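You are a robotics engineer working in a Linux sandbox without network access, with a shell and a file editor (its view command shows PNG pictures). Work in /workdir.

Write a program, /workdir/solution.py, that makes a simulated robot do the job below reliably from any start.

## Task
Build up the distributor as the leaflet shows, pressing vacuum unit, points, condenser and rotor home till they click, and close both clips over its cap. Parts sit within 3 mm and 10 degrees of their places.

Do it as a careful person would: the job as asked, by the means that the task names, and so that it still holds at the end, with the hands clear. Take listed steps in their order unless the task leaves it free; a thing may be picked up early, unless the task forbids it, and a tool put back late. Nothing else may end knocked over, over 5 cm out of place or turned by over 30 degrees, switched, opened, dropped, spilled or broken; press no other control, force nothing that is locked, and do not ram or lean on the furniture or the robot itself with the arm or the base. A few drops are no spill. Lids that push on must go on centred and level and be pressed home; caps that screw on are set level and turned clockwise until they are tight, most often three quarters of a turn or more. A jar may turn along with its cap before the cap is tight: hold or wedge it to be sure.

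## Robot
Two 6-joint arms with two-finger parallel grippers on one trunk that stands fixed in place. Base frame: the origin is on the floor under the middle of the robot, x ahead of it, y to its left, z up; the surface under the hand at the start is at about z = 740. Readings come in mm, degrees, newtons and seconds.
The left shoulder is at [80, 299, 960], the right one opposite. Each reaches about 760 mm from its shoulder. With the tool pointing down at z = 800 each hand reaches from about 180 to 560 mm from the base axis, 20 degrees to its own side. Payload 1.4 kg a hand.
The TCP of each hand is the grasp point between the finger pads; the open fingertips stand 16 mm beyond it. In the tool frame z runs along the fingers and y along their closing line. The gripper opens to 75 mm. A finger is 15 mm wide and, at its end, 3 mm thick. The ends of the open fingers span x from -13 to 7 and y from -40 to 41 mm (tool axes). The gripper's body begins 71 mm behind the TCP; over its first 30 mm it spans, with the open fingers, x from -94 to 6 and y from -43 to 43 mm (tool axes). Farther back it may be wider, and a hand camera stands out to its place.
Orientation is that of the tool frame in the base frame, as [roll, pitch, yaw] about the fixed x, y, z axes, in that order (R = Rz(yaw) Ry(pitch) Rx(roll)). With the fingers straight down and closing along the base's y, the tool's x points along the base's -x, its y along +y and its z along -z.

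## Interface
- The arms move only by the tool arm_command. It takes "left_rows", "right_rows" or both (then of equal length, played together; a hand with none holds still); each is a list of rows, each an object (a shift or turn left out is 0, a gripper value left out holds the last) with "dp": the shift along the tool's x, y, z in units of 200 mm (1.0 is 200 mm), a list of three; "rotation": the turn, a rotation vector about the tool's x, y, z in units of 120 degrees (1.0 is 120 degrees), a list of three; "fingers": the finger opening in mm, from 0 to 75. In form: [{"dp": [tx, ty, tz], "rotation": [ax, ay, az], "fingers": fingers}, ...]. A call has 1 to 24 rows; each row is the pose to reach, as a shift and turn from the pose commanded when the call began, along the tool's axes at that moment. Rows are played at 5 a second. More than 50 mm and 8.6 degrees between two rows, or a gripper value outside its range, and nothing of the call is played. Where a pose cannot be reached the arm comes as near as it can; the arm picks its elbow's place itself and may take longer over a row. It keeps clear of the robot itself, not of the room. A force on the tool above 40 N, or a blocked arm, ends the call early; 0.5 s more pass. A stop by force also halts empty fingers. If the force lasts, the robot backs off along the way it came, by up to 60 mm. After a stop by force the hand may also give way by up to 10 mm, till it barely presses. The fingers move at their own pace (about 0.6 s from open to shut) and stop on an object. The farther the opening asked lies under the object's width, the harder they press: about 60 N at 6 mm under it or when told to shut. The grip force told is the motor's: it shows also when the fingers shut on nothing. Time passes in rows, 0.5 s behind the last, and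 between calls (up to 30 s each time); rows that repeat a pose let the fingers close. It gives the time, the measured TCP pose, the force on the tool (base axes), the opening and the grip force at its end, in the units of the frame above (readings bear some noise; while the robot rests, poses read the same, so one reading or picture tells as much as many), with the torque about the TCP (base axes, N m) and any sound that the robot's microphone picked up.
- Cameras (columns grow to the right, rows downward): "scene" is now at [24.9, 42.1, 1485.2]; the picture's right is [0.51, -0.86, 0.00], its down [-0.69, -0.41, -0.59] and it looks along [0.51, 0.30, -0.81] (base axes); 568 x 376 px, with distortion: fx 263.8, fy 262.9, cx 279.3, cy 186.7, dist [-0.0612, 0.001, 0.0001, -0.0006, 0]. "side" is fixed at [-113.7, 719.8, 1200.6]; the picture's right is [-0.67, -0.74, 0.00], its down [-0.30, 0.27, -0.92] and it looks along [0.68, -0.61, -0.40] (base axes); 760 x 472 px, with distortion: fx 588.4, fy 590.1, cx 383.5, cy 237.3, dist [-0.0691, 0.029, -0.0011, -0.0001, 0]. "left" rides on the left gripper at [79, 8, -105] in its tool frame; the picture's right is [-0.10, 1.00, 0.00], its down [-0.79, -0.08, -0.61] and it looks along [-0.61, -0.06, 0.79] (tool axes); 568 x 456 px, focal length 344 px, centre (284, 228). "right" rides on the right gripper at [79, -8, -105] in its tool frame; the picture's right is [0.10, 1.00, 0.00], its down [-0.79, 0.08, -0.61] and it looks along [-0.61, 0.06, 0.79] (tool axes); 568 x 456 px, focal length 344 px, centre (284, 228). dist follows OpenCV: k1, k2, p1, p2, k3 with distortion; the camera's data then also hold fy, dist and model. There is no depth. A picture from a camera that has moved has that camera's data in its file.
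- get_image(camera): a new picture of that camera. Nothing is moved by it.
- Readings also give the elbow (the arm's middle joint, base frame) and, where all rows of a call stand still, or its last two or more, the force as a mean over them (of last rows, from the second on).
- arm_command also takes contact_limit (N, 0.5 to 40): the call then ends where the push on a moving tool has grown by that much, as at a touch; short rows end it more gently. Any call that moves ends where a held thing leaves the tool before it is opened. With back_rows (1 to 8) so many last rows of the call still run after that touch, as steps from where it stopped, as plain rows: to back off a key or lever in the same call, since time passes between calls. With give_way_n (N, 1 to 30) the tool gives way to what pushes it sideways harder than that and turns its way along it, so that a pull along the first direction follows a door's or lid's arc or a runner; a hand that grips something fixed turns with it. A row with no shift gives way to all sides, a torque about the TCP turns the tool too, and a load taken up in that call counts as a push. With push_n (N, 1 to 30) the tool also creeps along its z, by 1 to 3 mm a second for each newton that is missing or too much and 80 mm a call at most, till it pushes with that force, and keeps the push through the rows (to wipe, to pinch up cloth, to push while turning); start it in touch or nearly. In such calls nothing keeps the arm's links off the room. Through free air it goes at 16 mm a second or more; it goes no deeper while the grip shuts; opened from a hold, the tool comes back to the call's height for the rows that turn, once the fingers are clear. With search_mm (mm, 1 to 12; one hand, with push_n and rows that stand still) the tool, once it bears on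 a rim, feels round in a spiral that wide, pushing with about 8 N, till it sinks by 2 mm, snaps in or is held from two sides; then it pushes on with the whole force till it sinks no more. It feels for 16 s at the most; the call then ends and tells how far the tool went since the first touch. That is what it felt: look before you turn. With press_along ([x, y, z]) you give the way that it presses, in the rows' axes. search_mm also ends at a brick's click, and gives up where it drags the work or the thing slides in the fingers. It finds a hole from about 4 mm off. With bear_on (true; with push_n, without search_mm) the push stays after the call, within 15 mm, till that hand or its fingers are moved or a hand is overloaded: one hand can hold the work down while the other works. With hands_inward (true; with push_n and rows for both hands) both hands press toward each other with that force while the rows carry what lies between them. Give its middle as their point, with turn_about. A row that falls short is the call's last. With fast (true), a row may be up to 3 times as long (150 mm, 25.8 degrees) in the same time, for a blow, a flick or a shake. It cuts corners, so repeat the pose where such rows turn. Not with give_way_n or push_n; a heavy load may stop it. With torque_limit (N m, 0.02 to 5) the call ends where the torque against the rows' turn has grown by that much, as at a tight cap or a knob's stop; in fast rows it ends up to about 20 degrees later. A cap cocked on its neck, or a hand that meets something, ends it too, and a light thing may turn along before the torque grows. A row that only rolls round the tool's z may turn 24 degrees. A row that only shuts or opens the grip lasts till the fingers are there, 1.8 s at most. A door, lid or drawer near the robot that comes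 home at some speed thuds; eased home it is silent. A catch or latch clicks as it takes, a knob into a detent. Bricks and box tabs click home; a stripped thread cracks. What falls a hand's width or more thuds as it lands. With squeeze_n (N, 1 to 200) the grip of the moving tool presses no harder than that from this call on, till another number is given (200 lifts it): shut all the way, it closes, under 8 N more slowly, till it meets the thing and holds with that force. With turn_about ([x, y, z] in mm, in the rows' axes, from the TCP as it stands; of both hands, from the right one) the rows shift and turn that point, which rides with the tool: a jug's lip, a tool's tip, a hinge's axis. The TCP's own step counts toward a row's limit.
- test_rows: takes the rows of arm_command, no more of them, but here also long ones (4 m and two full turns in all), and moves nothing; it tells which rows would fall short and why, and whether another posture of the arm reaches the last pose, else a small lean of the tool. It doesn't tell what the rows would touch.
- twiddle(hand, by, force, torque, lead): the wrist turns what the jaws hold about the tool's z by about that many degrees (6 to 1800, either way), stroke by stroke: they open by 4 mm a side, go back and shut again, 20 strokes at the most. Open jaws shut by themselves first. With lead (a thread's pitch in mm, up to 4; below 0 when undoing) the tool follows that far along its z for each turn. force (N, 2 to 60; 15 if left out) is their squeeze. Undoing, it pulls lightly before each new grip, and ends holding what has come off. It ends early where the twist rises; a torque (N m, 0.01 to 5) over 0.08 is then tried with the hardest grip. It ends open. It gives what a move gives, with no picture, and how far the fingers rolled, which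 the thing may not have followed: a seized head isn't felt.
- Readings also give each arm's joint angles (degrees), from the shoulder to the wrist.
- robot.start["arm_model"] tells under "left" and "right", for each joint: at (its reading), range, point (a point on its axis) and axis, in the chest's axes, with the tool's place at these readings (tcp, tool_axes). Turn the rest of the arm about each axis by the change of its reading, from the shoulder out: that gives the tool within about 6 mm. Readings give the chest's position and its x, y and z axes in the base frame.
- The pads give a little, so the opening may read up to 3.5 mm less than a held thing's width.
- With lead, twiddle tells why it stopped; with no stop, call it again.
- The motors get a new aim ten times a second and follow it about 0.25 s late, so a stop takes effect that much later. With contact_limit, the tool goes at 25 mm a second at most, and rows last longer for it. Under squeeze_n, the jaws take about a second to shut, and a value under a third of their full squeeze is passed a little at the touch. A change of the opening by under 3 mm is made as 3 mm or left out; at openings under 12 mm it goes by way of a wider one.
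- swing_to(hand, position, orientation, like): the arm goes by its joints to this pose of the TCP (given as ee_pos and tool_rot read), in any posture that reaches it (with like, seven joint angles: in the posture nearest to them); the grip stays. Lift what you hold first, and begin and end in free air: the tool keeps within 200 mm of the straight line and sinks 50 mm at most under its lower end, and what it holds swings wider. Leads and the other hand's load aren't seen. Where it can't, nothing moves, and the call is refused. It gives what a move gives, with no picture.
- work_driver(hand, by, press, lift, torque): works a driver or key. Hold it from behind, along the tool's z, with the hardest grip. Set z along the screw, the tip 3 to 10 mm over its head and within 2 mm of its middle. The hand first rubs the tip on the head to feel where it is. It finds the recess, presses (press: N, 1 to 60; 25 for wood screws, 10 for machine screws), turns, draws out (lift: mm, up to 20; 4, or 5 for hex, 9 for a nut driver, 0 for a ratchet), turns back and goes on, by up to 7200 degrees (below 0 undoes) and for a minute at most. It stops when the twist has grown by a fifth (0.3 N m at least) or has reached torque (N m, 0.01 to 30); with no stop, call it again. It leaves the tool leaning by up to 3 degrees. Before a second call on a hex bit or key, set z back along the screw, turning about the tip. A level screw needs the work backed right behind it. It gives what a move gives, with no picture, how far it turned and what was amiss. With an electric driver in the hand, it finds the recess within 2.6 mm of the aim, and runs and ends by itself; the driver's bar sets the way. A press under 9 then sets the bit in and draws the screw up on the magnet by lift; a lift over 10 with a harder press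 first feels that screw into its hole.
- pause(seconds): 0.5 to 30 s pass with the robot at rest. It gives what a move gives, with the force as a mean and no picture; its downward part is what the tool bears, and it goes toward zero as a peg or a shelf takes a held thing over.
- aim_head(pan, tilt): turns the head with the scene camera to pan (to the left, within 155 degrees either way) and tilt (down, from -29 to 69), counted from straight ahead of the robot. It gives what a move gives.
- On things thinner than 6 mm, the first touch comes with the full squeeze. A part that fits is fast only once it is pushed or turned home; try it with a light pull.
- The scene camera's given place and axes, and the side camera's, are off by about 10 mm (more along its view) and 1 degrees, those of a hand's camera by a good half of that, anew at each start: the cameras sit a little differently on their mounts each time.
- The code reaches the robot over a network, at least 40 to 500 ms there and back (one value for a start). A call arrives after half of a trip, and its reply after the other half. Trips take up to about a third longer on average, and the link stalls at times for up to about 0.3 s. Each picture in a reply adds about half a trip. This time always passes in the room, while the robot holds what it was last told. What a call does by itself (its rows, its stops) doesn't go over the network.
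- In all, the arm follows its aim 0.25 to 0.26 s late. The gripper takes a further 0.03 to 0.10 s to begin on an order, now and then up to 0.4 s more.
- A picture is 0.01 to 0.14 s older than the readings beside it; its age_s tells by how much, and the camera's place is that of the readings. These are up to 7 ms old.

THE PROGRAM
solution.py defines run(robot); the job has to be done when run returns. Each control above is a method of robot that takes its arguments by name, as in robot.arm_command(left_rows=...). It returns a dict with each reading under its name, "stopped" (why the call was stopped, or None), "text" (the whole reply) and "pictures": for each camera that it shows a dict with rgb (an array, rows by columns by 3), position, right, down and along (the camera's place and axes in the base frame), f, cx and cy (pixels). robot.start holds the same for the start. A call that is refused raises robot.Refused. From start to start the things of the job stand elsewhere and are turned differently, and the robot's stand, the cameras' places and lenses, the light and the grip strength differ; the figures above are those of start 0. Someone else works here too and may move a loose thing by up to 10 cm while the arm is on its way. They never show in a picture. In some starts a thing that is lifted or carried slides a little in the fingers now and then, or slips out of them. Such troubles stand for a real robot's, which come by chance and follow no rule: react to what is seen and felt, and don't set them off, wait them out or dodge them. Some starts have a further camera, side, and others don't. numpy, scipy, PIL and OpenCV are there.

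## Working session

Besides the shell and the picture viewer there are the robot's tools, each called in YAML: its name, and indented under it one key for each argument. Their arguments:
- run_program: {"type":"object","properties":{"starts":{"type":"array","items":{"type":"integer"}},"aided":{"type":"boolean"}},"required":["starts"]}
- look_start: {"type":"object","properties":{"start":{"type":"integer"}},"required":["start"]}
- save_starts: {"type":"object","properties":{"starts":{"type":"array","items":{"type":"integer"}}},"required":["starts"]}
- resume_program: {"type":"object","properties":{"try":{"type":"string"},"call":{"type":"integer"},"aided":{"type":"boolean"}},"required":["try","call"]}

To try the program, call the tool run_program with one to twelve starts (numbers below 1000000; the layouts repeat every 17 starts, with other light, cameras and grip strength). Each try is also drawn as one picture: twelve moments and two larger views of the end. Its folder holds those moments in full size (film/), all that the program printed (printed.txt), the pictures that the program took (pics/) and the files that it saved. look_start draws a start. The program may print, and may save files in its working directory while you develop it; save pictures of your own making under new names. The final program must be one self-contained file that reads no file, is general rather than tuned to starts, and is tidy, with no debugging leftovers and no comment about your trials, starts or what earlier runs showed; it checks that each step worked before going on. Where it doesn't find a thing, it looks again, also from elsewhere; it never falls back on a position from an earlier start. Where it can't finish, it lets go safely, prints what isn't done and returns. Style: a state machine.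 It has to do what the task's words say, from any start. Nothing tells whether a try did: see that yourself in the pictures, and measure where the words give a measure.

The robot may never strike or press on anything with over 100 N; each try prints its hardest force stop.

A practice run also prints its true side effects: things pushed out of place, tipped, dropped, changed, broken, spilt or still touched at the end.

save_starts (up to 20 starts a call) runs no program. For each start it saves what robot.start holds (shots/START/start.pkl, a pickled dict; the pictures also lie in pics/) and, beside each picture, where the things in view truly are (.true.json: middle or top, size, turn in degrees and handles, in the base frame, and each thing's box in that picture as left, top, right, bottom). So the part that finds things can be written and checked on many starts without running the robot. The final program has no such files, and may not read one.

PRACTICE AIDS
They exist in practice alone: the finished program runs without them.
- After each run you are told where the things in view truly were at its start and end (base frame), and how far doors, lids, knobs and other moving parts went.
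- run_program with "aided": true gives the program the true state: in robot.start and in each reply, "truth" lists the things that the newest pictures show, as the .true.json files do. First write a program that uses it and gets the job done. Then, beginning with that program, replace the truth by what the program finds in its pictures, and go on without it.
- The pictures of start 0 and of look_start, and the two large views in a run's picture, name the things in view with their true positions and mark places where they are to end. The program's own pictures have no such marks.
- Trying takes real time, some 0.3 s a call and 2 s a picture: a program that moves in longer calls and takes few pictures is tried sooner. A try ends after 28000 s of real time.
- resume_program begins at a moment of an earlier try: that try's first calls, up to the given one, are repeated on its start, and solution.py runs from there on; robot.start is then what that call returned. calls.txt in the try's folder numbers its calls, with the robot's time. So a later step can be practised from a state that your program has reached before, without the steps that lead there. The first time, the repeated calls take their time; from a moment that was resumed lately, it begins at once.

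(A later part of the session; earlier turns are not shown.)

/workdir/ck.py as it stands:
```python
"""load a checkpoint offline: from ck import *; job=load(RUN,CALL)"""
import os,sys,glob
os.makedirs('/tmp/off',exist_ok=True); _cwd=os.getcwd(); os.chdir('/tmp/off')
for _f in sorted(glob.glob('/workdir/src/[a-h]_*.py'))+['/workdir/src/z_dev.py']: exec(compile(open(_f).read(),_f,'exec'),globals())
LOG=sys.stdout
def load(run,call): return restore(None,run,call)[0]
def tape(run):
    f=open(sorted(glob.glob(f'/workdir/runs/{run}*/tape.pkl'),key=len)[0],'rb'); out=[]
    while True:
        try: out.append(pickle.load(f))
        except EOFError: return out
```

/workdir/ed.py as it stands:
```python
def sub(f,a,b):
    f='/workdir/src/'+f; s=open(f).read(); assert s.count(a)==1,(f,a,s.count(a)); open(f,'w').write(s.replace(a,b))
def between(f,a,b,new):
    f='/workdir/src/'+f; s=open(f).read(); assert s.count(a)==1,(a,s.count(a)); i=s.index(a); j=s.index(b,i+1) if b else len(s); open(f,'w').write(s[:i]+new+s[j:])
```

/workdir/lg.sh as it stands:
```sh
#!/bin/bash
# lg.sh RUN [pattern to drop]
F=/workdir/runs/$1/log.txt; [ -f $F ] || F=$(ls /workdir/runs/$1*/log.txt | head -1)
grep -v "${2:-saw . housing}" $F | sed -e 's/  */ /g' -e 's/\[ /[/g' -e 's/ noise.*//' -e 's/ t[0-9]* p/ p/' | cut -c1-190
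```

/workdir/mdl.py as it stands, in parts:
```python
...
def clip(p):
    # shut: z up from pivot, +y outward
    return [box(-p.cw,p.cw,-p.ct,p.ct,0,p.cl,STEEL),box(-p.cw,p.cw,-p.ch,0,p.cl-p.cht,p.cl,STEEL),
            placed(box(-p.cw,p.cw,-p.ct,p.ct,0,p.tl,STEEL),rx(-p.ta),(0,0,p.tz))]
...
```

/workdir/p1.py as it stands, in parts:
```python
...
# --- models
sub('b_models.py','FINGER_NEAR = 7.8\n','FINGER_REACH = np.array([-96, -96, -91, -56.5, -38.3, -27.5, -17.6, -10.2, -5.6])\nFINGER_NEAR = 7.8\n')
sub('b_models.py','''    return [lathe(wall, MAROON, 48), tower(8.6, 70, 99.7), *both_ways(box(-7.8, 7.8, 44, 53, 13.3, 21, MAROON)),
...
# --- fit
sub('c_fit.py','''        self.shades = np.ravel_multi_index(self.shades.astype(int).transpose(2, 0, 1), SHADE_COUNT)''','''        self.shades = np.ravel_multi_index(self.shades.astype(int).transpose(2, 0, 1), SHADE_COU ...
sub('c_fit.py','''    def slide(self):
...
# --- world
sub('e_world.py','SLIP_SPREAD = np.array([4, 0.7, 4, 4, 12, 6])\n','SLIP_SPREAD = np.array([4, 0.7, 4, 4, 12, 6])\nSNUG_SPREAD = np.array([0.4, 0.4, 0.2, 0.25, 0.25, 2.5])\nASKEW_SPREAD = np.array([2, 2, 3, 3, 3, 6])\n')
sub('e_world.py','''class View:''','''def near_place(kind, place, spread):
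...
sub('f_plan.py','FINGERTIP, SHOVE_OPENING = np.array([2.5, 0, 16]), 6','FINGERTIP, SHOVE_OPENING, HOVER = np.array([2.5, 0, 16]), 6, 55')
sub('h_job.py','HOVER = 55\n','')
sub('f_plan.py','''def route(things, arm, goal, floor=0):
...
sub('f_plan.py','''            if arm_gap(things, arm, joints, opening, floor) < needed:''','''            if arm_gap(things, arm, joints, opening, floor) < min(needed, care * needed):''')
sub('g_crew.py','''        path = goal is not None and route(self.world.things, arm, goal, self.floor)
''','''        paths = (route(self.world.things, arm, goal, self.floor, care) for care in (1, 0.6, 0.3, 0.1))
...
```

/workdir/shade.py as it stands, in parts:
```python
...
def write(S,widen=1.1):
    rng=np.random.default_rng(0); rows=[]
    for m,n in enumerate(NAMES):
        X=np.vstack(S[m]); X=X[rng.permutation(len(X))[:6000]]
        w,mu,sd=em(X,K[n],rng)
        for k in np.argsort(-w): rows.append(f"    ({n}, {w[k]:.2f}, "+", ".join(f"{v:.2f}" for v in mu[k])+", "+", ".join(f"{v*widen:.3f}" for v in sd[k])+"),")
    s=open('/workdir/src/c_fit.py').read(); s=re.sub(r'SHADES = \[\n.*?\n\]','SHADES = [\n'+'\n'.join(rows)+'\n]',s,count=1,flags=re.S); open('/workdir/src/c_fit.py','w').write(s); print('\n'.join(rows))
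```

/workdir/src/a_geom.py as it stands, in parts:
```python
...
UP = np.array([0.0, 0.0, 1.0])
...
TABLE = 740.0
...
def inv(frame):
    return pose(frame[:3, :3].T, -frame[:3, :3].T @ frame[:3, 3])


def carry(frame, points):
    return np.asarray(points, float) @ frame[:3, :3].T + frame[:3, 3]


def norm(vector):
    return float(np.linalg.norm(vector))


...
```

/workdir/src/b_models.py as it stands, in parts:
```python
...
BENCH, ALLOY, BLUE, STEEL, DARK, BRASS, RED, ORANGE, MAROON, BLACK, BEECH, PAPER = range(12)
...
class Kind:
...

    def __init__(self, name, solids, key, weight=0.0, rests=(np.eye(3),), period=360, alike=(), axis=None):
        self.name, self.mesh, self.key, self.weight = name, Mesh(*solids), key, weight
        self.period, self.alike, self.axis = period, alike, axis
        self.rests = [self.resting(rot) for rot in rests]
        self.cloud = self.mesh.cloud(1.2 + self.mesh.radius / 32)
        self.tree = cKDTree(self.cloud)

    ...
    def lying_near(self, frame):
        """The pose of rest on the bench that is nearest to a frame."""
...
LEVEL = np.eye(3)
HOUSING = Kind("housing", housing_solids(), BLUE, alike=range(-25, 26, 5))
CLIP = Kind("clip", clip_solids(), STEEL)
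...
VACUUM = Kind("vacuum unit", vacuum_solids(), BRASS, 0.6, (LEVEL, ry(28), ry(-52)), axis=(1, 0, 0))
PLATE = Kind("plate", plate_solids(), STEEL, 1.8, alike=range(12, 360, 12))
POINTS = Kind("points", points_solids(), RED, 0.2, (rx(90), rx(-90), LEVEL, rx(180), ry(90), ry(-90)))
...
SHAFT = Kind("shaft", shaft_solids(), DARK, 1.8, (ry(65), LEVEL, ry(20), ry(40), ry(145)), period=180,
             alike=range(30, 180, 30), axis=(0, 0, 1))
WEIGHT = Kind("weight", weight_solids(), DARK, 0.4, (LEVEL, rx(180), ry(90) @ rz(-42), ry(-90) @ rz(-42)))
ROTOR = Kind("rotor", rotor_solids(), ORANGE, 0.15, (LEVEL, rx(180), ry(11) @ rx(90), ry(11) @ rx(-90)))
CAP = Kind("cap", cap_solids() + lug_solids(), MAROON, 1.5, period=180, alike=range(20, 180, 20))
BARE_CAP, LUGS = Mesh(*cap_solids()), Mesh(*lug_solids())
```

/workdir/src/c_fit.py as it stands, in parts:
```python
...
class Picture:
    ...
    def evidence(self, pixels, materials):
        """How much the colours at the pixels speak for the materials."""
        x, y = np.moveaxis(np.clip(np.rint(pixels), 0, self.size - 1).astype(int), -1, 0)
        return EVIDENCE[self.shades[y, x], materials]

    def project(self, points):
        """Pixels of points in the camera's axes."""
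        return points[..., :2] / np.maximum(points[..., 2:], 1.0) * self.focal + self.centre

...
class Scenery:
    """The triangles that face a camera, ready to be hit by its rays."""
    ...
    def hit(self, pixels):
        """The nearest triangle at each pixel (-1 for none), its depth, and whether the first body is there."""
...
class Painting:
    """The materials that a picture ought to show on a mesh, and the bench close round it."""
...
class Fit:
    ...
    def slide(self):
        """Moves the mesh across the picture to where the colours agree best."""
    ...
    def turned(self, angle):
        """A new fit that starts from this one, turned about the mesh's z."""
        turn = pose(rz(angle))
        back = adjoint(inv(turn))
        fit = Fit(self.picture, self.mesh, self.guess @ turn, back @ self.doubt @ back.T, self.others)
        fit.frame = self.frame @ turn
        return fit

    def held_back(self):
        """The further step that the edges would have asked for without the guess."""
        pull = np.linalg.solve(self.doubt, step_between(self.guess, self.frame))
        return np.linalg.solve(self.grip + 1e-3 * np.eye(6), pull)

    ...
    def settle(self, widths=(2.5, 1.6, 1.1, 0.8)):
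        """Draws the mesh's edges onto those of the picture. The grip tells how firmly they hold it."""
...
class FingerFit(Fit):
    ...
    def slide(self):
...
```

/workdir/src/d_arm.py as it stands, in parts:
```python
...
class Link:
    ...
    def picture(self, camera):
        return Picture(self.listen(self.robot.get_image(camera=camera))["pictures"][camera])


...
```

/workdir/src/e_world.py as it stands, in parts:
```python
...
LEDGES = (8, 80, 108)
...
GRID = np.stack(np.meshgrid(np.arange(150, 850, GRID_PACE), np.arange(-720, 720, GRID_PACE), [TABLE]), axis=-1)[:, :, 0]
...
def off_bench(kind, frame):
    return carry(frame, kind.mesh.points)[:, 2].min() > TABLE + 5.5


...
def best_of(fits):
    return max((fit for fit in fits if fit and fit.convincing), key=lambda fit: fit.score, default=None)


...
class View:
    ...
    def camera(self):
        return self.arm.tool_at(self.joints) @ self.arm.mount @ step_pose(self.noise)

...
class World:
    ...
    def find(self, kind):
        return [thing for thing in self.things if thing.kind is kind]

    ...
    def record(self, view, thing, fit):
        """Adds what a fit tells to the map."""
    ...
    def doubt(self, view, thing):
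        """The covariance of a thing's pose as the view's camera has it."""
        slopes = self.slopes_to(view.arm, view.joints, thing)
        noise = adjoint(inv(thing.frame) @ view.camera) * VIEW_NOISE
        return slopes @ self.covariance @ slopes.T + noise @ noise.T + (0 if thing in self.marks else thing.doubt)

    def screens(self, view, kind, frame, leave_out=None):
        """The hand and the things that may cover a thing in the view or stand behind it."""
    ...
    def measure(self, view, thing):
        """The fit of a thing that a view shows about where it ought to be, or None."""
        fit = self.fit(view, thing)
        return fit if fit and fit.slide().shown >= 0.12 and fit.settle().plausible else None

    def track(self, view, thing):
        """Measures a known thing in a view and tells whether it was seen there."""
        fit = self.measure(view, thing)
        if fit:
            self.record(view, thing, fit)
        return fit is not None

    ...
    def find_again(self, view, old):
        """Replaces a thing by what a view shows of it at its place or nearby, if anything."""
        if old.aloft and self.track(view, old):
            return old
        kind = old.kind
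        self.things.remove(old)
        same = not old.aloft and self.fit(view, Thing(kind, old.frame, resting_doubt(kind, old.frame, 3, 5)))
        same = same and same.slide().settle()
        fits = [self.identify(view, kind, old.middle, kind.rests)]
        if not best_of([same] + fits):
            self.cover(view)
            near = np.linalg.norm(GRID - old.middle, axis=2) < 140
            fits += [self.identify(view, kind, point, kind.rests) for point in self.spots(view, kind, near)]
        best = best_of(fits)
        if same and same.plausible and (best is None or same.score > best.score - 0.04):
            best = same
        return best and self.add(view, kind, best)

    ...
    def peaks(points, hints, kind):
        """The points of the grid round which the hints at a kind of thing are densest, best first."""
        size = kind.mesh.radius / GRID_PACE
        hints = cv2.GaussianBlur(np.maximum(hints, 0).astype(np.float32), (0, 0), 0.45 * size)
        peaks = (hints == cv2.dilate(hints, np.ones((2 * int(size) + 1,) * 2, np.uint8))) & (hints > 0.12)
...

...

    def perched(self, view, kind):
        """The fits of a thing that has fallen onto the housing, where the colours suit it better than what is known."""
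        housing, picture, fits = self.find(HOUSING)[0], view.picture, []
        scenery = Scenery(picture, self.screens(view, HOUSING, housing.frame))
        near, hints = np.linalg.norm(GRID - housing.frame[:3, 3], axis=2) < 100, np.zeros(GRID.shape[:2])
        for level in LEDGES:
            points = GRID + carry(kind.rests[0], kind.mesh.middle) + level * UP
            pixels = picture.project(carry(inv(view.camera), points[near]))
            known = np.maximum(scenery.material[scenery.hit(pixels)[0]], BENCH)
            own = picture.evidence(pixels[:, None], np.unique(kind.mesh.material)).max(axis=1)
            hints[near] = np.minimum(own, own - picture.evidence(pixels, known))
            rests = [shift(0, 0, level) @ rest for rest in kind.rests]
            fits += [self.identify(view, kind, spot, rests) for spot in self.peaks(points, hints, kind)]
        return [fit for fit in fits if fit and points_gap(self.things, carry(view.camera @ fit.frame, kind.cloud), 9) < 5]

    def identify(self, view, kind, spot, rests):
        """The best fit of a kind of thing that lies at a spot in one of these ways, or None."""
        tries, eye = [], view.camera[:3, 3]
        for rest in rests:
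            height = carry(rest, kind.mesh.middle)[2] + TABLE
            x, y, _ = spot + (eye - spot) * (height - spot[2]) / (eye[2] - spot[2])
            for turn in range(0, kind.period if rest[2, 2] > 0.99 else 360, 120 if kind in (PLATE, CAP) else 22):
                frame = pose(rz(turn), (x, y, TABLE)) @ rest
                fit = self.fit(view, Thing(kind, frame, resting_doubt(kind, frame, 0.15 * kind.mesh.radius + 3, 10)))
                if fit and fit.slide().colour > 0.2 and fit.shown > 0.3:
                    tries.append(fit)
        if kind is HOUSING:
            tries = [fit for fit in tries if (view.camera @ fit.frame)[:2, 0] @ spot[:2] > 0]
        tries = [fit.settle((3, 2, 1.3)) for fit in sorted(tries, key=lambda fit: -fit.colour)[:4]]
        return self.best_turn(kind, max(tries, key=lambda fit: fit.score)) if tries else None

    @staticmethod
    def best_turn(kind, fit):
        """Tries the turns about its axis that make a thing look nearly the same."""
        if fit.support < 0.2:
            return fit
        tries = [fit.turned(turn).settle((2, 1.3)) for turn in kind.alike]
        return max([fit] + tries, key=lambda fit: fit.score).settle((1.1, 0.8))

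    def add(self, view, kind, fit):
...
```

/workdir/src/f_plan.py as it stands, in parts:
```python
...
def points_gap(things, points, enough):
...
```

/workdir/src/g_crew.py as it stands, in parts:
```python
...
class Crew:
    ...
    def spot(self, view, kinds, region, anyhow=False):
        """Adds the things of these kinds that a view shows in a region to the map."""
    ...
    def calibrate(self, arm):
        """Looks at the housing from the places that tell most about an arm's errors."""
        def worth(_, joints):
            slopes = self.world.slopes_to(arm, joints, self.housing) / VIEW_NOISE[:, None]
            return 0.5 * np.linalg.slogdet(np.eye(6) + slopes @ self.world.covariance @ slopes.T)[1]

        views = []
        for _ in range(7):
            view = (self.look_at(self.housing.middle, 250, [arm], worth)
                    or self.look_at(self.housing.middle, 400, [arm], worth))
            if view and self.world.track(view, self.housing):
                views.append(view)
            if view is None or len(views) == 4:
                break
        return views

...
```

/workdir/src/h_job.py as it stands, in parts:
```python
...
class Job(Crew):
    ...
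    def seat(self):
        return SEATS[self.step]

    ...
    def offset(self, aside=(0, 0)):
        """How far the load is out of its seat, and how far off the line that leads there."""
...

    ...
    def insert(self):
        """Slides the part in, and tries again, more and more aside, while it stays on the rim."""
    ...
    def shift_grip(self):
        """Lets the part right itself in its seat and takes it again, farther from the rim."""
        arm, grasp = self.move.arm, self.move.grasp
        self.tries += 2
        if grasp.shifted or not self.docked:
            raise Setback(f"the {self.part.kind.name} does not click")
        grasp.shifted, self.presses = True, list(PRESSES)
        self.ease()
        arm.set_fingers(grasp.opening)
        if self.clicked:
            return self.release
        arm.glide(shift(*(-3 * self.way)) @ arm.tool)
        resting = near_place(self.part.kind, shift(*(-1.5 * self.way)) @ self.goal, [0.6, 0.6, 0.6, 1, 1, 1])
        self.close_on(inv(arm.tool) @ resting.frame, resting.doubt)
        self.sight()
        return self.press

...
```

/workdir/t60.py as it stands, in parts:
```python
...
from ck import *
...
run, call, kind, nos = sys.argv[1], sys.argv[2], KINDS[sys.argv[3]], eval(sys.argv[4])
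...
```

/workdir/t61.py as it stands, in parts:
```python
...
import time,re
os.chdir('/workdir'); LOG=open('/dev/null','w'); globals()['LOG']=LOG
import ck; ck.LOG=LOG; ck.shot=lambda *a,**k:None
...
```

```bash
cd /workdir && cat > /tmp/e.py <<'E'
import sys; sys.path.insert(0,'/workdir')
from ed import *
sub('b_models.py','''alike=(), axis''','''alike=(0,), axis''')
sub('b_models.py','''alike=range(-25, 26, 5))''','''alike=range(-24, 25, 8))''')
sub('b_models.py','''alike=range(12, 360, 12))''','''alike=range(0, 360, 15))''')
sub('b_models.py','''alike=range(30, 180, 30)''','''alike=range(0, 180, 30)''')
sub('b_models.py','''alike=range(20, 180, 20)''','''alike=range(0, 180, 20)''')
sub('c_fit.py','''        """A new fit that starts from this one, turned about the mesh's z."""
''','''        """A new fit that starts from this one, turned about the mesh's z, and settles from coarse to fine."""
''')
sub('c_fit.py','''        fit.frame = self.frame @ turn
        return fit
''','''        fit.frame = self.frame @ turn
        size = self.mesh.radius * self.picture.focal / max(self.frame[2, 3], 50)
        return fit.settle(np.geomspace(np.clip(size / 10, 2, 10), 0.8, 8))
''')
sub('e_world.py','''        """Tries the turns about its axis that make a thing look nearly the same."""
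        if fit.support < 0.2:
            return fit
        tries = [fit.turned(turn).settle((2, 1.3)) for turn in kind.alike]
        return max([fit] + tries, key=lambda fit: fit.score).settle((1.1, 0.8))
''','''        """The best of a fit and of those that are turned so that the thing looks much the same."""
        return max([fit] + [fit.turned(turn) for turn in kind.alike if fit.support > 0.2], key=lambda fit: fit.score)
''')
sub('e_world.py','''        return self.best_turn(kind, max(tries, key=lambda fit: fit.score)) if tries else None
''','''        return self.best_turn(kind, max(tries, key=lambda fit: fit.score).settle((1.1, 0.8))) if tries else None
''')
sub('e_world.py','''        fit = self.fit(view, thing)
        return fit if fit and fit.slide().shown >= 0.12 and fit.settle().plausible else None
''','''        fit = self.fit(view, thing)
        if fit is None or fit.slide().shown < 0.12:
            return None
        fit.settle()
        if thing.kind is HOUSING and np.trace(fit.doubt[:3, :3]) > 30:
            fit = self.best_turn(HOUSING, fit)
        return fit if fit.plausible else None
''')
E
python /tmp/e.py; (OMP_NUM_THREADS=1 python t61.py 0 > /tmp/h0.txt 2>&1 &  OMP_NUM_THREADS=1 python t61.py 1 > /tmp/h1.txt 2>&1; wait); cat /tmp/h0.txt /tmp/h1.txt | sort
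```

```text
040_start11 l0.61/-2 l0.65/-2 r0.55/+1 r0.55/+1 r0.56/+1
040_start12 l0.54/+1 l0.60/+1 r0.44/-1 l0.59/+1
040_start3 r0.51/-1 l0.54/-2 l0.53/-2 l0.54/-2 l0.53/-2
040_start9 l0.60/-1 l0.59/-1 r0.49/+1 r0.47/+1
041_start22 l0.57/+1 l0.62/+1 r0.52/+1 r0.53/+1 r0.52/+1
041_start24 l0.59/-2 l0.37/+1 r0.58/-1 r0.56/-1 r0.59/-1
041_start25 l0.53/+2 r0.60/-2 r0.48/+14 r0.44/+69 r0.65/-2
041_start26 l0.60/-1 l0.57/-0 l0.62/-1 r0.55/+1
041_start30 l0.56/-0 l0.52/-0 r0.53/+1 r0.50/+1
041_start31 l0.60/-2 r0.57/+4 r0.61/+4 l0.58/-1
041_start32 l0.61/+3 l0.63/+3 l0.64/+3 r0.55/-2 r0.53/-2
041_start33 l0.57/+2 l0.60/+2 r0.58/+0 r0.54/+1 r0.58/+0
042_start17 l0.51/+0 r0.57/-2 r0.55/-2 r0.57/-3 r0.57/-2
042_start18 l0.60/+4 l0.60/+4 r0.57/-1 r0.54/-1 r0.58/-2
042_start19 l0.51/-0 l0.53/-1 l0.53/-0 l0.52/+0 r0.57/+4
042_start21 l0.55/+0 r0.53/+5 r0.58/+5 r0.54/+5
042_start23 l0.60/+4 r0.58/-2 r0.57/-2 r0.60/-2 r0.59/-2
042_start27 l0.55/+1 r0.58/-1 r0.57/-1 r0.61/-1 r0.59/-2
042_start37 r0.54/-1 r0.57/-1 l0.60/-2 l0.59/-2 l0.58/-2
042_start48 l0.57/-3 l0.57/-2 l0.54/-1 r0.46/-86
043_start19 
044_start44 l0.61/+1 l0.59/+1 l0.64/+1 r0.55/-1 r0.54/-1
044_start51 l0.57/+0 l0.45/-15 l0.58/-1 l0.57/+0 r0.57/-3
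044_start52 l0.61/+5 r0.56/-1 r0.55/-1 r0.58/-2
044_start54 r0.51/-1 r0.57/-1 r0.57/-1 l0.52/-2 l0.51/-2
044_start58 l0.53/-2 l0.60/-2 l0.54/-2 r0.53/-1 r0.53/-1
044_start65 l0.59/-3 r0.55/+4 r0.58/+4 r0.43/+31 l0.59/-1
048_start38 l0.52/-0 l0.52/-0 l0.54/-0 l0.54/-0 r0.59/+5
048_start42 l0.55/+1 l0.44/-89 r0.51/-2 r0.51/-1 r0.50/-2
048_start47 l0.55/-0 l0.53/-0 l0.54/-0 r0.56/+1 r0.56/+1
048_start51 l0.58/+0 l0.45/-14 l0.59/-1 r0.58/-3 r0.57/-3
050_start100 l0.57/+3 r0.56/-2 r0.53/-2 r0.59/-1 r0.54/-1
050_start101 l0.54/+2 r0.58/+0 r0.55/+0 r0.57/-0 r0.57/-0
050_start102 l0.55/+0 r0.57/-3 r0.57/-3 r0.60/-3 r0.58/-3
050_start103 l0.58/+4 r0.58/-1 r0.56/-1 r0.60/-2
050_start104 l0.54/-0 l0.59/-1 l0.57/-1 r0.56/+4
050_start105 r0.50/-0 r0.56/-0 l0.59/-2 l0.59/-2 l0.57/-2
050_start106 l0.51/+0 l0.59/+0 l0.58/+0 l0.56/+0 r0.59/+5
050_start107 l0.59/+1 l0.62/+1 r0.59/+1 r0.57/+1 r0.60/+1
050_start108 l0.60/+4 r0.59/-1 r0.56/-1 r0.60/-1 r0.59/-2
050_start109 l0.51/-1 r0.56/-1 r0.55/-1 r0.57/-2 l0.52/-2
050_start110 l0.58/+2 r0.56/-2 r0.59/-3 r0.59/-2
050_start111 l0.59/-1 l0.55/-0 r0.52/+1 r0.49/+0
053_start112 l0.55/+1 l0.55/+1 r0.55/-1 r0.54/-1 r0.58/-0
053_start113 l0.58/-3 l0.65/-2 r0.60/+1 r0.57/+1 r0.59/+1
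053_start114 l0.56/+1 l0.52/+1 l0.59/+1 l0.56/+1 l0.56/+1
053_start115 l0.60/-0 l0.63/-0 l0.64/-0 r0.57/+1 r0.57/+1
053_start116 r0.57/+4 r0.54/+3 r0.57/+4 r0.56/+4 l0.52/-1
053_start117 l0.57/+3 r0.54/-2 r0.56/-1 r0.51/-1 r0.52/-1
```

```bash
cd /workdir && cat > /tmp/e.py <<'E'
import sys; sys.path.insert(0,'/workdir')
from ed import *
sub('b_models.py','''alike=range(-24, 25, 8))''','''alike=range(-84, 85, 12))''')
sub('e_world.py','''        fit = self.fit(view, thing)
        if fit is None or fit.slide().shown < 0.12:
            return None
        fit.settle()
        if thing.kind is HOUSING and np.trace(fit.doubt[:3, :3]) > 30:
            fit = self.best_turn(HOUSING, fit)
        return fit if fit.plausible else None
''','''        fit = self.fit(view, thing)
        return fit if fit and fit.slide().shown >= 0.12 and fit.settle().plausible else None
''')
sub('e_world.py','''        if kind is HOUSING:
            tries = [fit for fit in tries if (view.camera @ fit.frame)[:2, 0] @ spot[:2] > 0]
        tries = [fit.settle((3, 2, 1.3)) for fit in sorted(tries, key=lambda fit: -fit.colour)[:4]]
        return self.best_turn(kind, max(tries, key=lambda fit: fit.score).settle((1.1, 0.8))) if tries else None

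    @staticmethod
    def best_turn(kind, fit):
        """The best of a fit and of those that are turned so that the thing looks much the same."""
        return max([fit] + [fit.turned(turn) for turn in kind.alike if fit.support > 0.2], key=lambda fit: fit.score)
''','''        if not tries:
            return None
        tries = [fit.settle((3, 2, 1.3)) for fit in sorted(tries, key=lambda fit: -fit.colour)[:4]]
        fit = max(tries, key=lambda fit: fit.score).settle((1.1, 0.8)).best_turn(kind.alike)
        backward = kind is HOUSING and (view.camera @ fit.frame)[:2, 0] @ spot[:2] < 0
        return fit.turned(180) if backward else fit
''')
sub('c_fit.py','''    def held_back(self):
''','''    def best_turn(self, turns):
        return max([self] + [self.turned(turn) for turn in turns if self.support > 0.2], key=lambda fit: fit.score)

    def held_back(self):
''')
sub('g_crew.py','''            if view and self.world.track(view, self.housing):
                views.append(view)
''','''            fit = view and self.world.fit(view, self.housing)
            fit = fit and fit.slide().settle().best_turn(HOUSING.alike)
            if fit and fit.plausible:
                self.world.record(view, self.housing, fit)
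                views.append(view)
''')
E
python /tmp/e.py; (OMP_NUM_THREADS=1 python t61.py 0 > /tmp/h0.txt 2>&1 &  OMP_NUM_THREADS=1 python t61.py 1 > /tmp/h1.txt 2>&1; wait); cat /tmp/h0.txt /tmp/h1.txt | sort | grep "0\.[34]\|/[-+][1-9][0-9]\|Err"
```

```text
040_start12 l0.54/+1 l0.60/+1 r0.43/-1 l0.59/+1
040_start9 l0.60/-1 r0.49/+1 r0.47/+1
041_start24 l0.59/-2 l0.61/-2 l0.61/-2 l0.42/-3 r0.58/-1
041_start25 l0.53/+2 l0.51/+1 r0.60/-2 r0.63/-3 r0.41/-5
041_start33 l0.57/+2 l0.42/-16 r0.58/+0 r0.54/+1 r0.58/+0
```

```bash
cd /workdir && ./lg.sh 053_start114 | awk '{c=substr($1,2)+0; if (c>396) print}' | grep "saw . cond\|SETB" | cut -c1-150 | head -8;  ./lg.sh 053_start113 | awk '{c=substr($1,2)+0; if (c>266) print}' | grep " points" | cut -c1-170 | head -50; ./lg.sh 053_start112 | awk '{c=substr($1,2)+0; if (c>180) print}' | grep -v "glide\|saw . [cp][al]\|STATE [rcs]" | cut -c1-170 | head -70
```

```text
[398 p105] SETBACK line_up practice drop
[449 p122] saw r condenser 0.44 0.72 1.00 at [452.53 -32.79 831.33] miss [0. 0. -0. 0. 0. 0.]
[449 p122] SETBACK choose no way was found to seat the condenser
[498 p138] saw r condenser 0.60 0.88 1.00 at [415.12 -53.4 824.61] miss [-0. -0. 0. 0. 0. 0.]
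[498 p138] SETBACK choose no way was found to seat the condenser
[545 p155] saw r condenser 0.44 0.73 1.00 at [452.56 -33.09 831.36] miss [-0. 0. 0. 0. 0. 0.]
[545 p155] SETBACK choose no way was found to seat the condenser
[591 p172] saw r condenser 0.43 0.71 1.00 at [453.3 -32.03 830.16] miss [0. -0. 0. 0. 0. 0.]
[268 p68] DROPPED points [-22.47 -17.7 143.16] truth [([490.0, 228.0, 829.0], 151.0, 171)] housing [521.02 223.54 740. ]
[302 p84] saw l points 0.48 0.91 1.00 at [514.12 199.54 839.65] miss [0. -0. -0. 0. 0. 0.]
[302 p84] STATE approach points left tilt 29/-30 w17 cost 17.7 final False firm False shoved False from [514.12 199.54 839.65] to [384.56 293.62 752.26]
[306 p85] NOT SEEN points 0.15 -0.12 0.99
[306 p85] SETBACK approach the points is no longer where it was
[338 p100] saw l points 0.50 0.96 1.00 at [501.37 204.61 838.86] miss [-0. 0. -0. 0. 0. 0.]
[338 p100] STATE approach points left tilt 39/23 w13.6 cost 45.6 final False firm False shoved False from [501.37 204.61 838.86] to [417.38 -6.59 754.13]
[341 p101] NOT SEEN points 0.13 0.52 0.99
[341 p101] SETBACK approach the points is no longer where it was
[380 p119] saw l points 0.56 0.81 0.84 at [509.53 257.1 825.23] miss [0. 0. 0. 0. 0. 0.]
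[380 p119] SETBACK choose no way was found to seat the points
[412 p135] saw l points 0.48 0.69 1.00 at [518.18 255.67 837.52] miss [0. -0. -0. 0. 0. 0.]
[412 p135] STATE approach points left tilt 14/-39 w28 cost 11.1 final False firm True shoved False from [518.18 255.67 837.52] to [376.06 301.39 753.33]
[416 p136] NOT SEEN points 0.31 0.11 1.00
[416 p136] SETBACK approach the points is no longer where it was
[455 p152] saw l points 0.52 0.95 0.99 at [515.68 253.08 825.84] miss [0. 0. -0. 0. 0. 0.]
[455 p152] STATE approach points left tilt 12/-4 w28 cost 29.0 final False firm False shoved False from [515.68 253.08 825.84] to [375.97 143.62 757.25]
[457 p153] saw l points 0.48 0.41 0.88 at [519.35 251.64 818.69] miss [-2.03 0.79 7.07 -0.14 -3.52 -0.43]
[457 p153] SETBACK choose no way was found to seat the points
[489 p169] saw l points 0.53 0.96 1.00 at [514.68 255.72 837.44] miss [0. 0. -0. 0. 0. 0.]
[489 p169] STATE approach points left tilt -6/48 w28 cost 11.7 final False firm True shoved False from [514.68 255.72 837.44] to [375.97 151.39 753.4 ]
[491 p170] saw l points 0.44 0.85 1.00 at [516.56 255.42 832.79] miss [-1.84 1.19 3.44 -0.69 2.19 -0.56]
[493 p171] saw l points 0.39 0.74 1.00 at [516.97 255.16 831.55] miss [0.03 0.56 1.54 0.44 -3.51 0.64]
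[498 p171] SETBACK grip the fingers did not close on the points as they should
[500 p171] STATE approach points left tilt -15/39 w28 cost 17.2 final False firm True shoved False from [516.97 255.16 831.55] to [375.97 151.39 753.4 ]
[502 p172] saw l points 0.67 0.75 1.00 at [518.36 254.57 830.88] miss [-3.13 -1.38 0.13 0.04 6.74 0.87]
[502 p172] STATE approach points left tilt -6/48 w28 cost 20.2 final False firm False shoved False from [518.36 254.57 830.88] to [375.97 151.39 753.41]
[504 p173] saw l points 0.59 0.86 1.00 at [518.82 254.02 828.14] miss [-1.91 0.43 0.1 0.16 -2.61 0.08]
[506 p174] saw l points 0.60 0.76 1.00 at [519.01 254.05 828.36] miss [-1.52 -0.02 -0.17 -0.05 -0.06 0.29]
[512 p174] SETBACK grip the fingers did not close on the points as they should
[514 p174] STATE approach points left tilt -33/22 w28 cost 20.6 final False firm False shoved False from [519.01 254.05 828.36] to [379.85 150.35 753.41]
[516 p175] NOT SEEN points 0.30 0.44 0.95
[516 p175] SETBACK approach the points is no longer where it was
[181 p41] TEXT None thud [] []
[183 p42] DROPPED condenser [-26.35 -57.42 138.62] truth [([486.0, 19.0, 756.0], -100.0, 0)] housing [503.87 74.69 739.99]
[183 p42] SETBACK line_up practice drop
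[233 p60] saw l condenser 0.49 0.57 0.89 at [486.49 14.92 748.48] miss [-0.14 0.59 5.85 4.02 0.94 -0. ]
[233 p60] STATE approach condenser left tilt 49/49 w16.4 cost 22.5 final False firm False shoved False from [486.49 14.92 748.48] to [359.09 -5.7 740.97]
[236 p61] saw l condenser 0.48 0.24 0.77 at [496.5 14.16 748.54] miss [-0.04 0.01 1.49 0.05 0.24 0. ]
[236 p61] SETBACK choose no way was found to seat the condenser
[242 p64] saw l condenser 0.47 0.63 0.76 at [489.08 13.29 748.45] miss [0. -0. -0.12 -0. -0.01 0. ]
[242 p64] STATE approach condenser right tilt -33/-33 w16.4 cost 23.8 final False firm False shoved False from [489.08 13.29 748.45] to [359.09 -5.7 740.99]
[248 p65] saw r condenser 0.42 0.37 0.88 at [475.26 18.39 748.46] miss [0.01 -0. 0.29 -0.01 -0.07 -0. ]
[248 p65] STATE approach condenser left tilt 41/41 w16.4 cost 17.9 final False firm False shoved False from [475.26 18.39 748.46] to [359.09 -5.7 741. ]
[254 p66] saw l condenser 0.51 0.42 0.78 at [491.76 16.06 748.52] miss [-0.03 -0. 1.47 -0. 0.22 -0. ]
[254 p66] SETBACK choose no way was found to seat the condenser
[306 p84] saw l condenser 0.38 0.95 1.00 at [460.69 60.79 835.69] miss [0. 0. -0. 0. 0. 0.]
[306 p84] STATE approach condenser left tilt -46/48 w24 cost 17.1 final False firm True shoved False from [460.69 60.79 835.69] to [380.63 -148.95 752.54]
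[310 p85] NOT SEEN condenser 0.14 0.84 1.00
[310 p85] SETBACK approach the condenser is no longer where it was
[363 p105] SETBACK seek_aloft the condenser was not found
[411 p122] saw l condenser 0.53 0.54 0.73 at [477.7 17.31 756.09] miss [0. 0. 0. 0. 0. 0.]
[411 p122] STATE approach condenser left tilt -19/-26 w24 cost 16.8 final False firm False shoved False from [477.7 17.31 756.09] to [359.09 -5.7 741.07]
[414 p123] saw l condenser 0.47 0.19 0.90 at [477.1 17.59 756.93] miss [0.54 0.11 0.75 0.46 0.47 0.32]
[414 p123] STATE grip 
[416 p124] saw l condenser 0.44 0.21 0.68 at [477.02 17.56 757.02] miss [0.39 0.41 0.06 -0.38 -0.07 -0.68]
[422 p125] held condenser 0.54 0.30 0.97 vs prior [0. -0. -0. 0. 0. 0.] open 22.9
[424 p126] held condenser 0.54 0.34 0.98 vs prior [1.08 0.09 -0.15 0.56 -7.38 -0.42] open 22.9
[428 p126] STATE approach condenser left tilt -9/-9 w24 cost 1.9 final True firm True shoved False from [359.09 -5.7 748.45] to [504.62 49.67 817.87]
[430 p127] saw l condenser 0.53 0.48 1.00 at [361.63 -6.94 748.46] miss [-0. 0. 0.12 0.01 0.01 0. ]
[430 p127] STATE grip 
[432 p128] saw l condenser 0.55 0.40 1.00 at [361.65 -6.89 748.5 ] miss [0.02 -0.11 0.28 0.01 0.01 0.05]
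[441 p129] held condenser 0.50 0.52 0.99 vs prior [0.1 -0.16 -1.24 0.16 0.01 0.47] open 22.9
[441 p129] STATE line_up condenser left tilt -9/-9 w24 cost 2.3 final True firm True shoved False from [361.65 -6.89 748.5 ] to [504.62 49.67 817.86]
[444 p130] held condenser 0.55 0.66 0.99 vs prior [0. -0. -0. 0. 0. 0.] open 22.9
[444 p130] SIGHT miss [0.36 -1.11 33.72] rot [-2.3 -0. 0.3] F [0.3 0.5 0.4] truth [([513.0, 50.0, 859.0], 90.0, 1)]
[446 p131] held condenser 0.56 0.62 0.99 vs prior [0.23 0.09 -0.36 -0.1 -0.17 -0.34] open 22.9
[446 p131] SIGHT miss [0.9 0.93 13.55] rot [0. 0.1 0.3] F [-0.7 1. -0.4] truth [([514.0, 52.0, 839.0], 90.0, 3)]
[446 p131] STATE insert 
[450 p131] wiggle [0.7 0.1 3.7] -> [-0.5 -0.4 3.3] F [-2.7 -0.2 1.4]
[451 p132] held condenser 0.55 0.54 0.98 vs prior [-0.67 -0.03 0.29 -0.19 4.5 0.32] open 22.9
[451 p132] SIGHT miss [-0.61 -2.37 3.24] rot [-5. 0. -0.6] F [-2.7 -0.2 1.4] truth [([513.0, 49.0, 829.0], 90.0, 2)]
[452 p132] push 0 miss [0.7 2.8 3. ] F [-1. 0.3 -1.3] clicks 2
[459 p132] wiggle [-0. -1.5 2.8] -> [-0.3 -1.7 2.4] F [-3.1 0.7 2. ]
[460 p133] held condenser 0.53 0.42 0.95 vs prior [-0.39 0.01 -0.3 -0.15 4.02 0.35] open 22.9
[460 p133] SIGHT miss [-0.05 -2.18 3.23] rot [0.1 -0.1 -0.1] F [-3.1 0.7 2. ] truth [([513.0, 49.0, 828.0], 90.0, 7)]
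[461 p133] push 0 miss [-0. -3.4 0.9] F [1.5 -1. 0.8] clicks 2
[469 p133] wiggle [-0. 0.9 6.2] -> [-0.6 1.7 5.7] F [-2.7 2.9 1.1]
[470 p134] held condenser 0.58 0.54 0.99 vs prior [-0.32 -0.17 0.6 -0.44 -0.55 0.51] open 22.9
[470 p134] SIGHT miss [-0.15 4.68 4.57] rot [4.4 0.2 0.1] F [-2.7 2.9 1.1] truth [([513.0, 54.0, 831.0], 91.0, 7)]
[471 p134] push 0 miss [0.2 0.8 1. ] F [2.6 -0.7 0.7] clicks 2
[479 p134] wiggle [1.5 -0.7 4.5] -> [0.6 -0.9 2.8] F [-1.1 0.5 4.3]
[480 p135] held condenser 0.55 0.52 0.95 vs prior [-0.79 -0.28 0.79 -0.49 1.16 1.09] open 22.9
[480 p135] SIGHT miss [0.09 -1.58 2.45] rot [-2. 0.2 -0.2] F [-1.1 0.5 4.3] truth [([513.0, 49.0, 829.0], 91.0, 2)]
[481 p135] STATE press 
[482 p135] wiggle [0.1 -1.5 2.8] -> [-0.9 -0.9 1.5] F [-4.6 1.4 3.8]
[483 p135] push 8 miss [-0.5 -1.3 1.9] F [-0.7 -0.1 5.9] clicks 2
[484 p135] push 14 miss [-0.1 -0.3 2. ] F [-0.4 -0.4 4.2] clicks 2
[485 p135] push 19 miss [-0.8 -0.9 1.9] F [-2.9 1.5 3. ] clicks 2
[486 p135] push 24 miss [-0.2 -0.8 2.3] F [0.9 -0.7 5.9] clicks 2
[487 p135] push 24 miss [-0.2 -0.5 1.9] F [1.3 0.2 6.3] clicks 2
[488 p135] push 24 miss [-0. -0.6 2.3] F [1.5 0.4 5.1] clicks 2
[489 p135] push 29 miss [-0.3 -0. 1.9] F [-1.8 0. 2. ] clicks 2
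[490 p135] push 29 miss [0.4 1.2 1.5] F [-3.4 1.8 4.5] clicks 2
[491 p135] push 29 miss [0.4 0.7 1.8] F [3.2 -0.3 7.3] clicks 2
[492 p135] TEXT stopped in row 10 (left hand): the arm was blocked (hand on something outside); the commanded pose is now the measured one None [] []
[492 p135] push 34 miss [0. -1.6 2.4] F [-1.8 1.1 2.3] clicks 2
[493 p135] TEXT stopped in row 9 (left hand): the arm was blocked (hand on something outside); the commanded pose is now the measured one None [] []
[493 p135] push 34 miss [-0.2 -1.8 2. ] F [-1.9 1.1 1.5] clicks 2
[494 p135] TEXT stopped in row 9 (left hand): the arm was blocked (hand on something outside); the commanded pose is now the measured one None [] []
[494 p135] push 34 miss [-1. -3.6 1.9] F [-1.1 0.1 3. ] clicks 2
[494 p135] SETBACK shift_grip the condenser does not click
[501 p136] held condenser 0.51 0.34 1.00 vs prior [0.16 -0.05 0.37 0.05 -3.12 0.21] open 22.9
```

```bash
cd /workdir && OMP_NUM_THREADS=1 python g1.py 053_start112 condenser "[126,128,129,131,132,134,135,136]" 375 1 2.6
```

```text
(no output)
```

View /workdir/v/a.png

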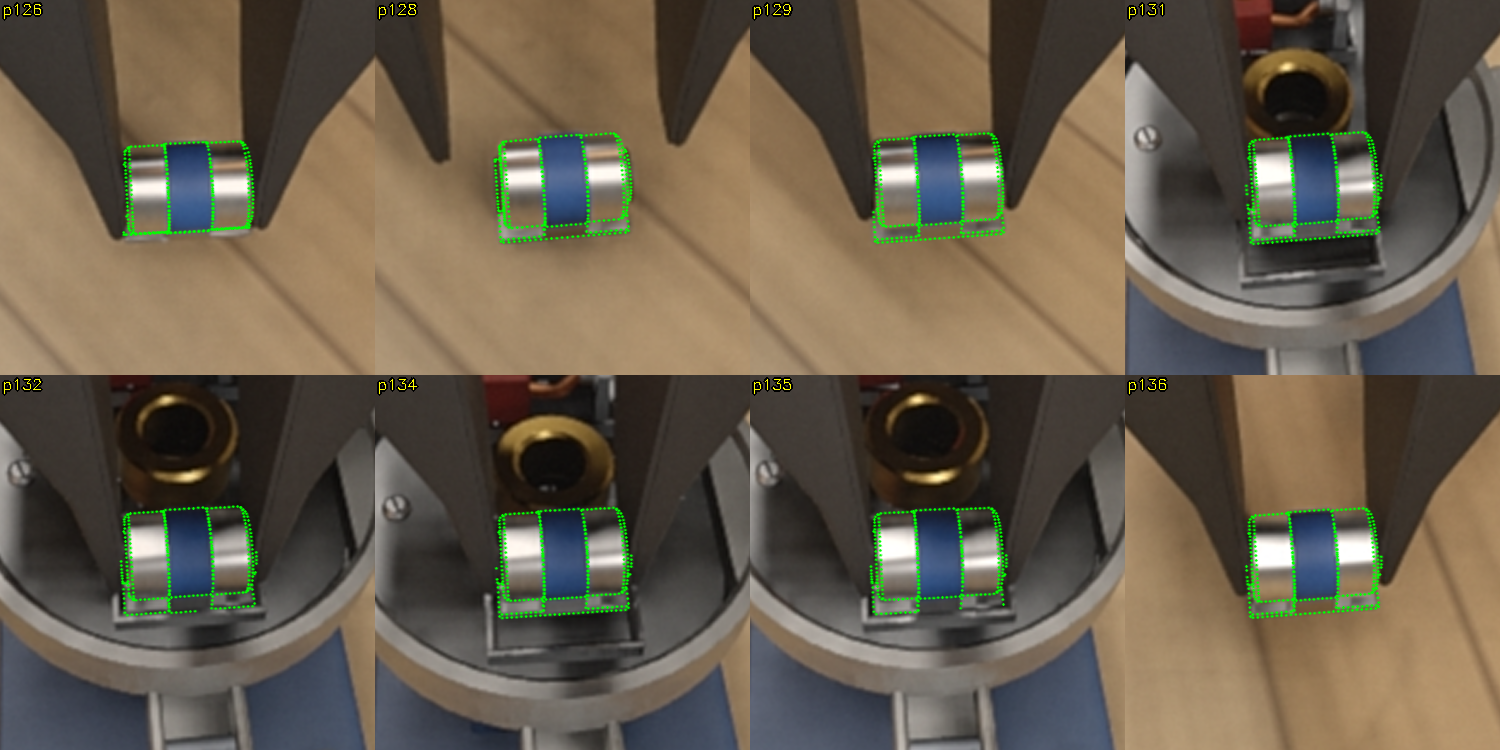

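```bash
cd /workdir && cat > /tmp/e.py <<'E'
import sys; sys.path.insert(0,'/workdir')
from ed import *
sub('h_job.py','''        if grasp.shifted or not self.docked:
''','''        if grasp.shifted or self.offset()[0] > self.seat.mouth + 1:
''')
sub('e_world.py','''    return carry(frame, kind.mesh.points)[:, 2].min() > TABLE + 5.5
''','''    return carry(frame - kind.lying_near(frame), kind.mesh.middle)[2] > 4
''')
s=open('/workdir/src/e_world.py').read()
a=s.index('    def perched('); b=s.index('    def identify(')
s=s[:a]+'''    def perched(self, view, kind):
        """The fits of a thing that has fallen onto the housing, where the colours suit it better than what is known."""
        def doubted(pixels):
            return -picture.evidence(pixels, np.maximum(scenery.material[scenery.hit(pixels)[0]], BENCH))

        def sound(fit):
            painting = Painting(picture, fit.mesh, fit.frame, fit.others)
            gains = picture.evidence(painting.pixels, painting.materials) + doubted(painting.pixels)
            return (gains @ painting.own > 0.08 * painting.own.sum()
                    and points_gap(self.things, carry(view.camera @ fit.frame, kind.cloud), 9) < 5)

        housing, picture, fits = self.find(HOUSING)[0], view.picture, []
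        scenery = Scenery(picture, self.screens(view, HOUSING, housing.frame))
        near, hints = np.linalg.norm(GRID - housing.frame[:3, 3], axis=2) < 100, np.zeros(GRID.shape[:2])
        for level in LEDGES:
            points = GRID + carry(kind.rests[0], kind.mesh.middle) + level * UP
            pixels = picture.project(carry(inv(view.camera), points[near]))
            own = picture.evidence(pixels[:, None], np.unique(kind.mesh.material)).max(axis=1)
            hints[near] = own + np.minimum(doubted(pixels), 0)
            fits += [self.identify(view, kind, spot, kind.rests, level) for spot in self.peaks(points, hints, kind)]
        return [fit for fit in fits if fit and sound(fit)]

'''+s[b:]
open('/workdir/src/e_world.py','w').write(s)
sub('e_world.py','''    def identify(self, view, kind, spot, rests):
        """The best fit of a kind of thing that lies at a spot in one of these ways, or None."""
        tries, eye = [], view.camera[:3, 3]
        for rest in rests:
            height = carry(rest, kind.mesh.middle)[2] + TABLE
''','''    def identify(self, view, kind, spot, rests, level=0):
        """The best fit of a kind of thing that lies at a spot in one of these ways, or None."""
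        tries, eye = [], view.camera[:3, 3]
        if any(np.all(np.abs(carry(inv(housing.frame), spot)[:2]) < (48, 62)) for housing in self.find(HOUSING)):
            level = max(level, LEDGES[0])
        for rest in rests:
            height = carry(rest, kind.mesh.middle)[2] + TABLE + level
''')
sub('e_world.py','''(x, y, TABLE)) @ rest''','''(x, y, TABLE + level)) @ rest''')
sub('e_world.py','''        best = best_of(fits)
''','''        best = best_of(fits + (self.perched(view, kind) if old.aloft else []))
''')
E
python /tmp/e.py; sed -i 's/^first=.*/first=0; import ck; ck.shot=lambda *a,**k:None; ck.LOG=open("\/dev\/null","w")/; s/\[:4\]:/[:2]:/' t60.py; (OMP_NUM_THREADS=1 python t60.py 053_start113 268 points "[82,83,84,85,99,100,101,118,119,135,152,153,169,170]" > /tmp/h0.txt 2>&1 & (OMP_NUM_THREADS=1 python t60.py 053_start112 183 condenser "[57,58,59,60,61,81,82,83,84,85,100,101,102,103,104,105,120,121,122]"; OMP_NUM_THREADS=1 python t60.py 053_start114 398 condenser "[120,121,122,136,137,138,153,154,155]") > /tmp/h1.txt 2>&1; wait); cat /tmp/h0.txt /tmp/h1.txt | sed 's/  */ /g'
```

```text
pic 82 2.9s [([490.0, 228.0, 829.0], 151.0, 171)]
pic 83 7.3s [([490.0, 228.0, 829.0], 151.0, 171)]
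 0.60 0.53 0.15 0.26 False [31.9 54.2 14.8] 179 0.6
 0.37 0.29 0.18 1.00 False [ 6.5 -56.4 98.3] 94 1.8
pic 84 7.3s [([490.0, 228.0, 829.0], 151.0, 171)]
pic 85 4.6s [([490.0, 228.0, 829.0], 151.0, 171)]
 0.41 0.25 0.32 0.91 False [ 35.6 -29.5 85.3] 84 0.4
pic 99 0.1s [([490.0, 228.0, 829.0], 151.0, 171)]
pic 100 8.0s [([490.0, 228.0, 829.0], 151.0, 171)]
pic 101 7.5s [([490.0, 228.0, 829.0], 151.0, 171)]
 0.64 0.37 0.54 1.00 False [ 14.9 -77.3 88.6] 91 1.1
pic 118 7.5s [([490.0, 228.0, 829.0], 151.0, 171)]
 0.52 0.34 0.35 0.11 False [ 62.7 -43.8 12.7] 175 1.0
pic 119 6.8s [([490.0, 228.0, 829.0], 151.0, 171)]
 0.96 0.59 0.74 0.30 False [13.3 27.4 17.7] 178 0.7
pic 135 6.6s [([490.0, 228.0, 829.0], 151.0, 171)]
 0.76 0.46 0.61 0.33 False [26.6 38.7 26.9] 92 5.0
pic 152 8.3s [([490.0, 228.0, 829.0], 151.0, 171)]
pic 153 8.0s [([490.0, 228.0, 829.0], 151.0, 171)]
 1.03 0.69 0.68 0.38 False [13. 22.1 16.7] 78 0.3
 0.23 0.41 -0.36 0.15 False [ 47.4 -24.5 98. ] 93 1.5
pic 169 8.9s [([490.0, 228.0, 829.0], 151.0, 171)]
 0.80 0.48 0.64 0.25 False [23.1 39.6 21.5] 86 0.4
pic 170 9.5s [([490.0, 228.0, 829.0], 151.0, 171)]
pic 57 4.1s [([486.0, 19.0, 756.0], -100.0, 0)]
pic 58 4.2s [([486.0, 19.0, 756.0], -100.0, 0)]
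pic 59 4.6s [([486.0, 19.0, 756.0], -100.0, 0)]
pic 60 5.8s [([486.0, 19.0, 756.0], -100.0, 0)]
 0.78 0.49 0.57 0.90 True [-24.1 -57.9 14.2] 4 0.2
 0.62 0.35 0.54 1.00 False [15.5 76.3 84.4] 154 1.5
pic 61 4.0s [([486.0, 19.0, 756.0], -100.0, 0)]
 0.93 0.46 0.93 0.08 False [ 13.1 -51.3 78. ] 179 0.3
 0.71 0.56 0.30 1.00 True [-31.2 -56.2 18.3] 1 1.4
pic 81 3.4s [([486.0, 19.0, 756.0], -100.0, 0)]
pic 82 4.1s [([486.0, 19.0, 756.0], -100.0, 0)]
 0.75 0.46 0.57 0.30 False [ 28.3 -45.8 19.3] 176 2.7
pic 83 5.4s [([486.0, 19.0, 756.0], -100.0, 0)]
 0.77 0.52 0.50 0.70 False [-29.3 -56. 19.4] 8 1.7
 0.39 0.26 0.26 0.57 False [46.9 30.4 76.4] 161 0.5
pic 84 5.2s [([486.0, 19.0, 756.0], -100.0, 0)]
 0.31 0.00 0.63 0.13 False [ 52. -40.3 12. ] 176 0.5
pic 85 4.9s [([486.0, 19.0, 756.0], -100.0, 0)]
 0.48 0.00 0.95 0.33 False [ 29.4 -34.7 21.2] 180 2.8
 0.25 0.00 0.50 1.00 False [-41.8 -53.2 15. ] 172 0.3
pic 100 4.2s [([486.0, 19.0, 756.0], -100.0, 0)]
pic 101 4.0s [([486.0, 19.0, 756.0], -100.0, 0)]
pic 102 5.0s [([486.0, 19.0, 756.0], -100.0, 0)]
 0.39 0.24 0.30 0.84 False [44.6 34.5 82.1] 173 0.4
pic 103 5.9s [([486.0, 19.0, 756.0], -100.0, 0)]
pic 104 6.6s [([486.0, 19.0, 756.0], -100.0, 0)]
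 0.98 0.63 0.69 0.49 False [-23.8 -58. 14.1] 6 0.5
 0.90 0.43 0.94 1.00 True [38.1 10.7 99.2] 104 3.0
pic 105 5.9s [([486.0, 19.0, 756.0], -100.0, 0)]
 0.65 0.32 0.65 1.00 False [18.2 75.8 89.3] 79 3.0
 0.51 0.33 0.35 1.00 False [ 14.3 -83.8 88.7] 154 3.5
pic 120 4.3s [([486.0, 19.0, 756.0], -100.0, 0)]
 0.62 0.41 0.42 0.98 False [-26.3 -57.2 15.4] 9 0.4
pic 121 5.1s [([486.0, 19.0, 756.0], -100.0, 0)]
pic 122 5.9s [([486.0, 19.0, 756.0], -100.0, 0)]
 0.80 0.53 0.53 0.73 True [-26.1 -57.5 15.5] 9 0.6
 0.37 0.23 0.28 0.88 False [43.7 34.7 83.2] 173 0.4
pic 120 4.0s [([446.0, -27.0, 830.0], 88.0, 22)]
pic 121 5.5s [([446.0, -27.0, 830.0], 88.0, 22)]
pic 122 3.4s [([446.0, -27.0, 830.0], 88.0, 22)]
 0.81 0.45 0.71 1.00 True [32.9 -2. 90.4] 85 0.9
pic 136 2.8s [([446.0, -27.0, 830.0], 88.0, 22)]
pic 137 5.4s [([446.0, -27.0, 830.0], 88.0, 22)]
pic 138 5.6s [([446.0, -27.0, 830.0], 88.0, 22)]
 0.76 0.52 0.48 0.33 False [33.8 54.5 15.4] 178 0.4
pic 153 3.5s [([446.0, -27.0, 830.0], 88.0, 22)]
pic 154 5.3s [([446.0, -27.0, 830.0], 88.0, 22)]
pic 155 4.0s [([446.0, -27.0, 830.0], 88.0, 22)]
 0.82 0.45 0.75 1.00 True [32.4 -2.8 91.5] 70 0.7
```

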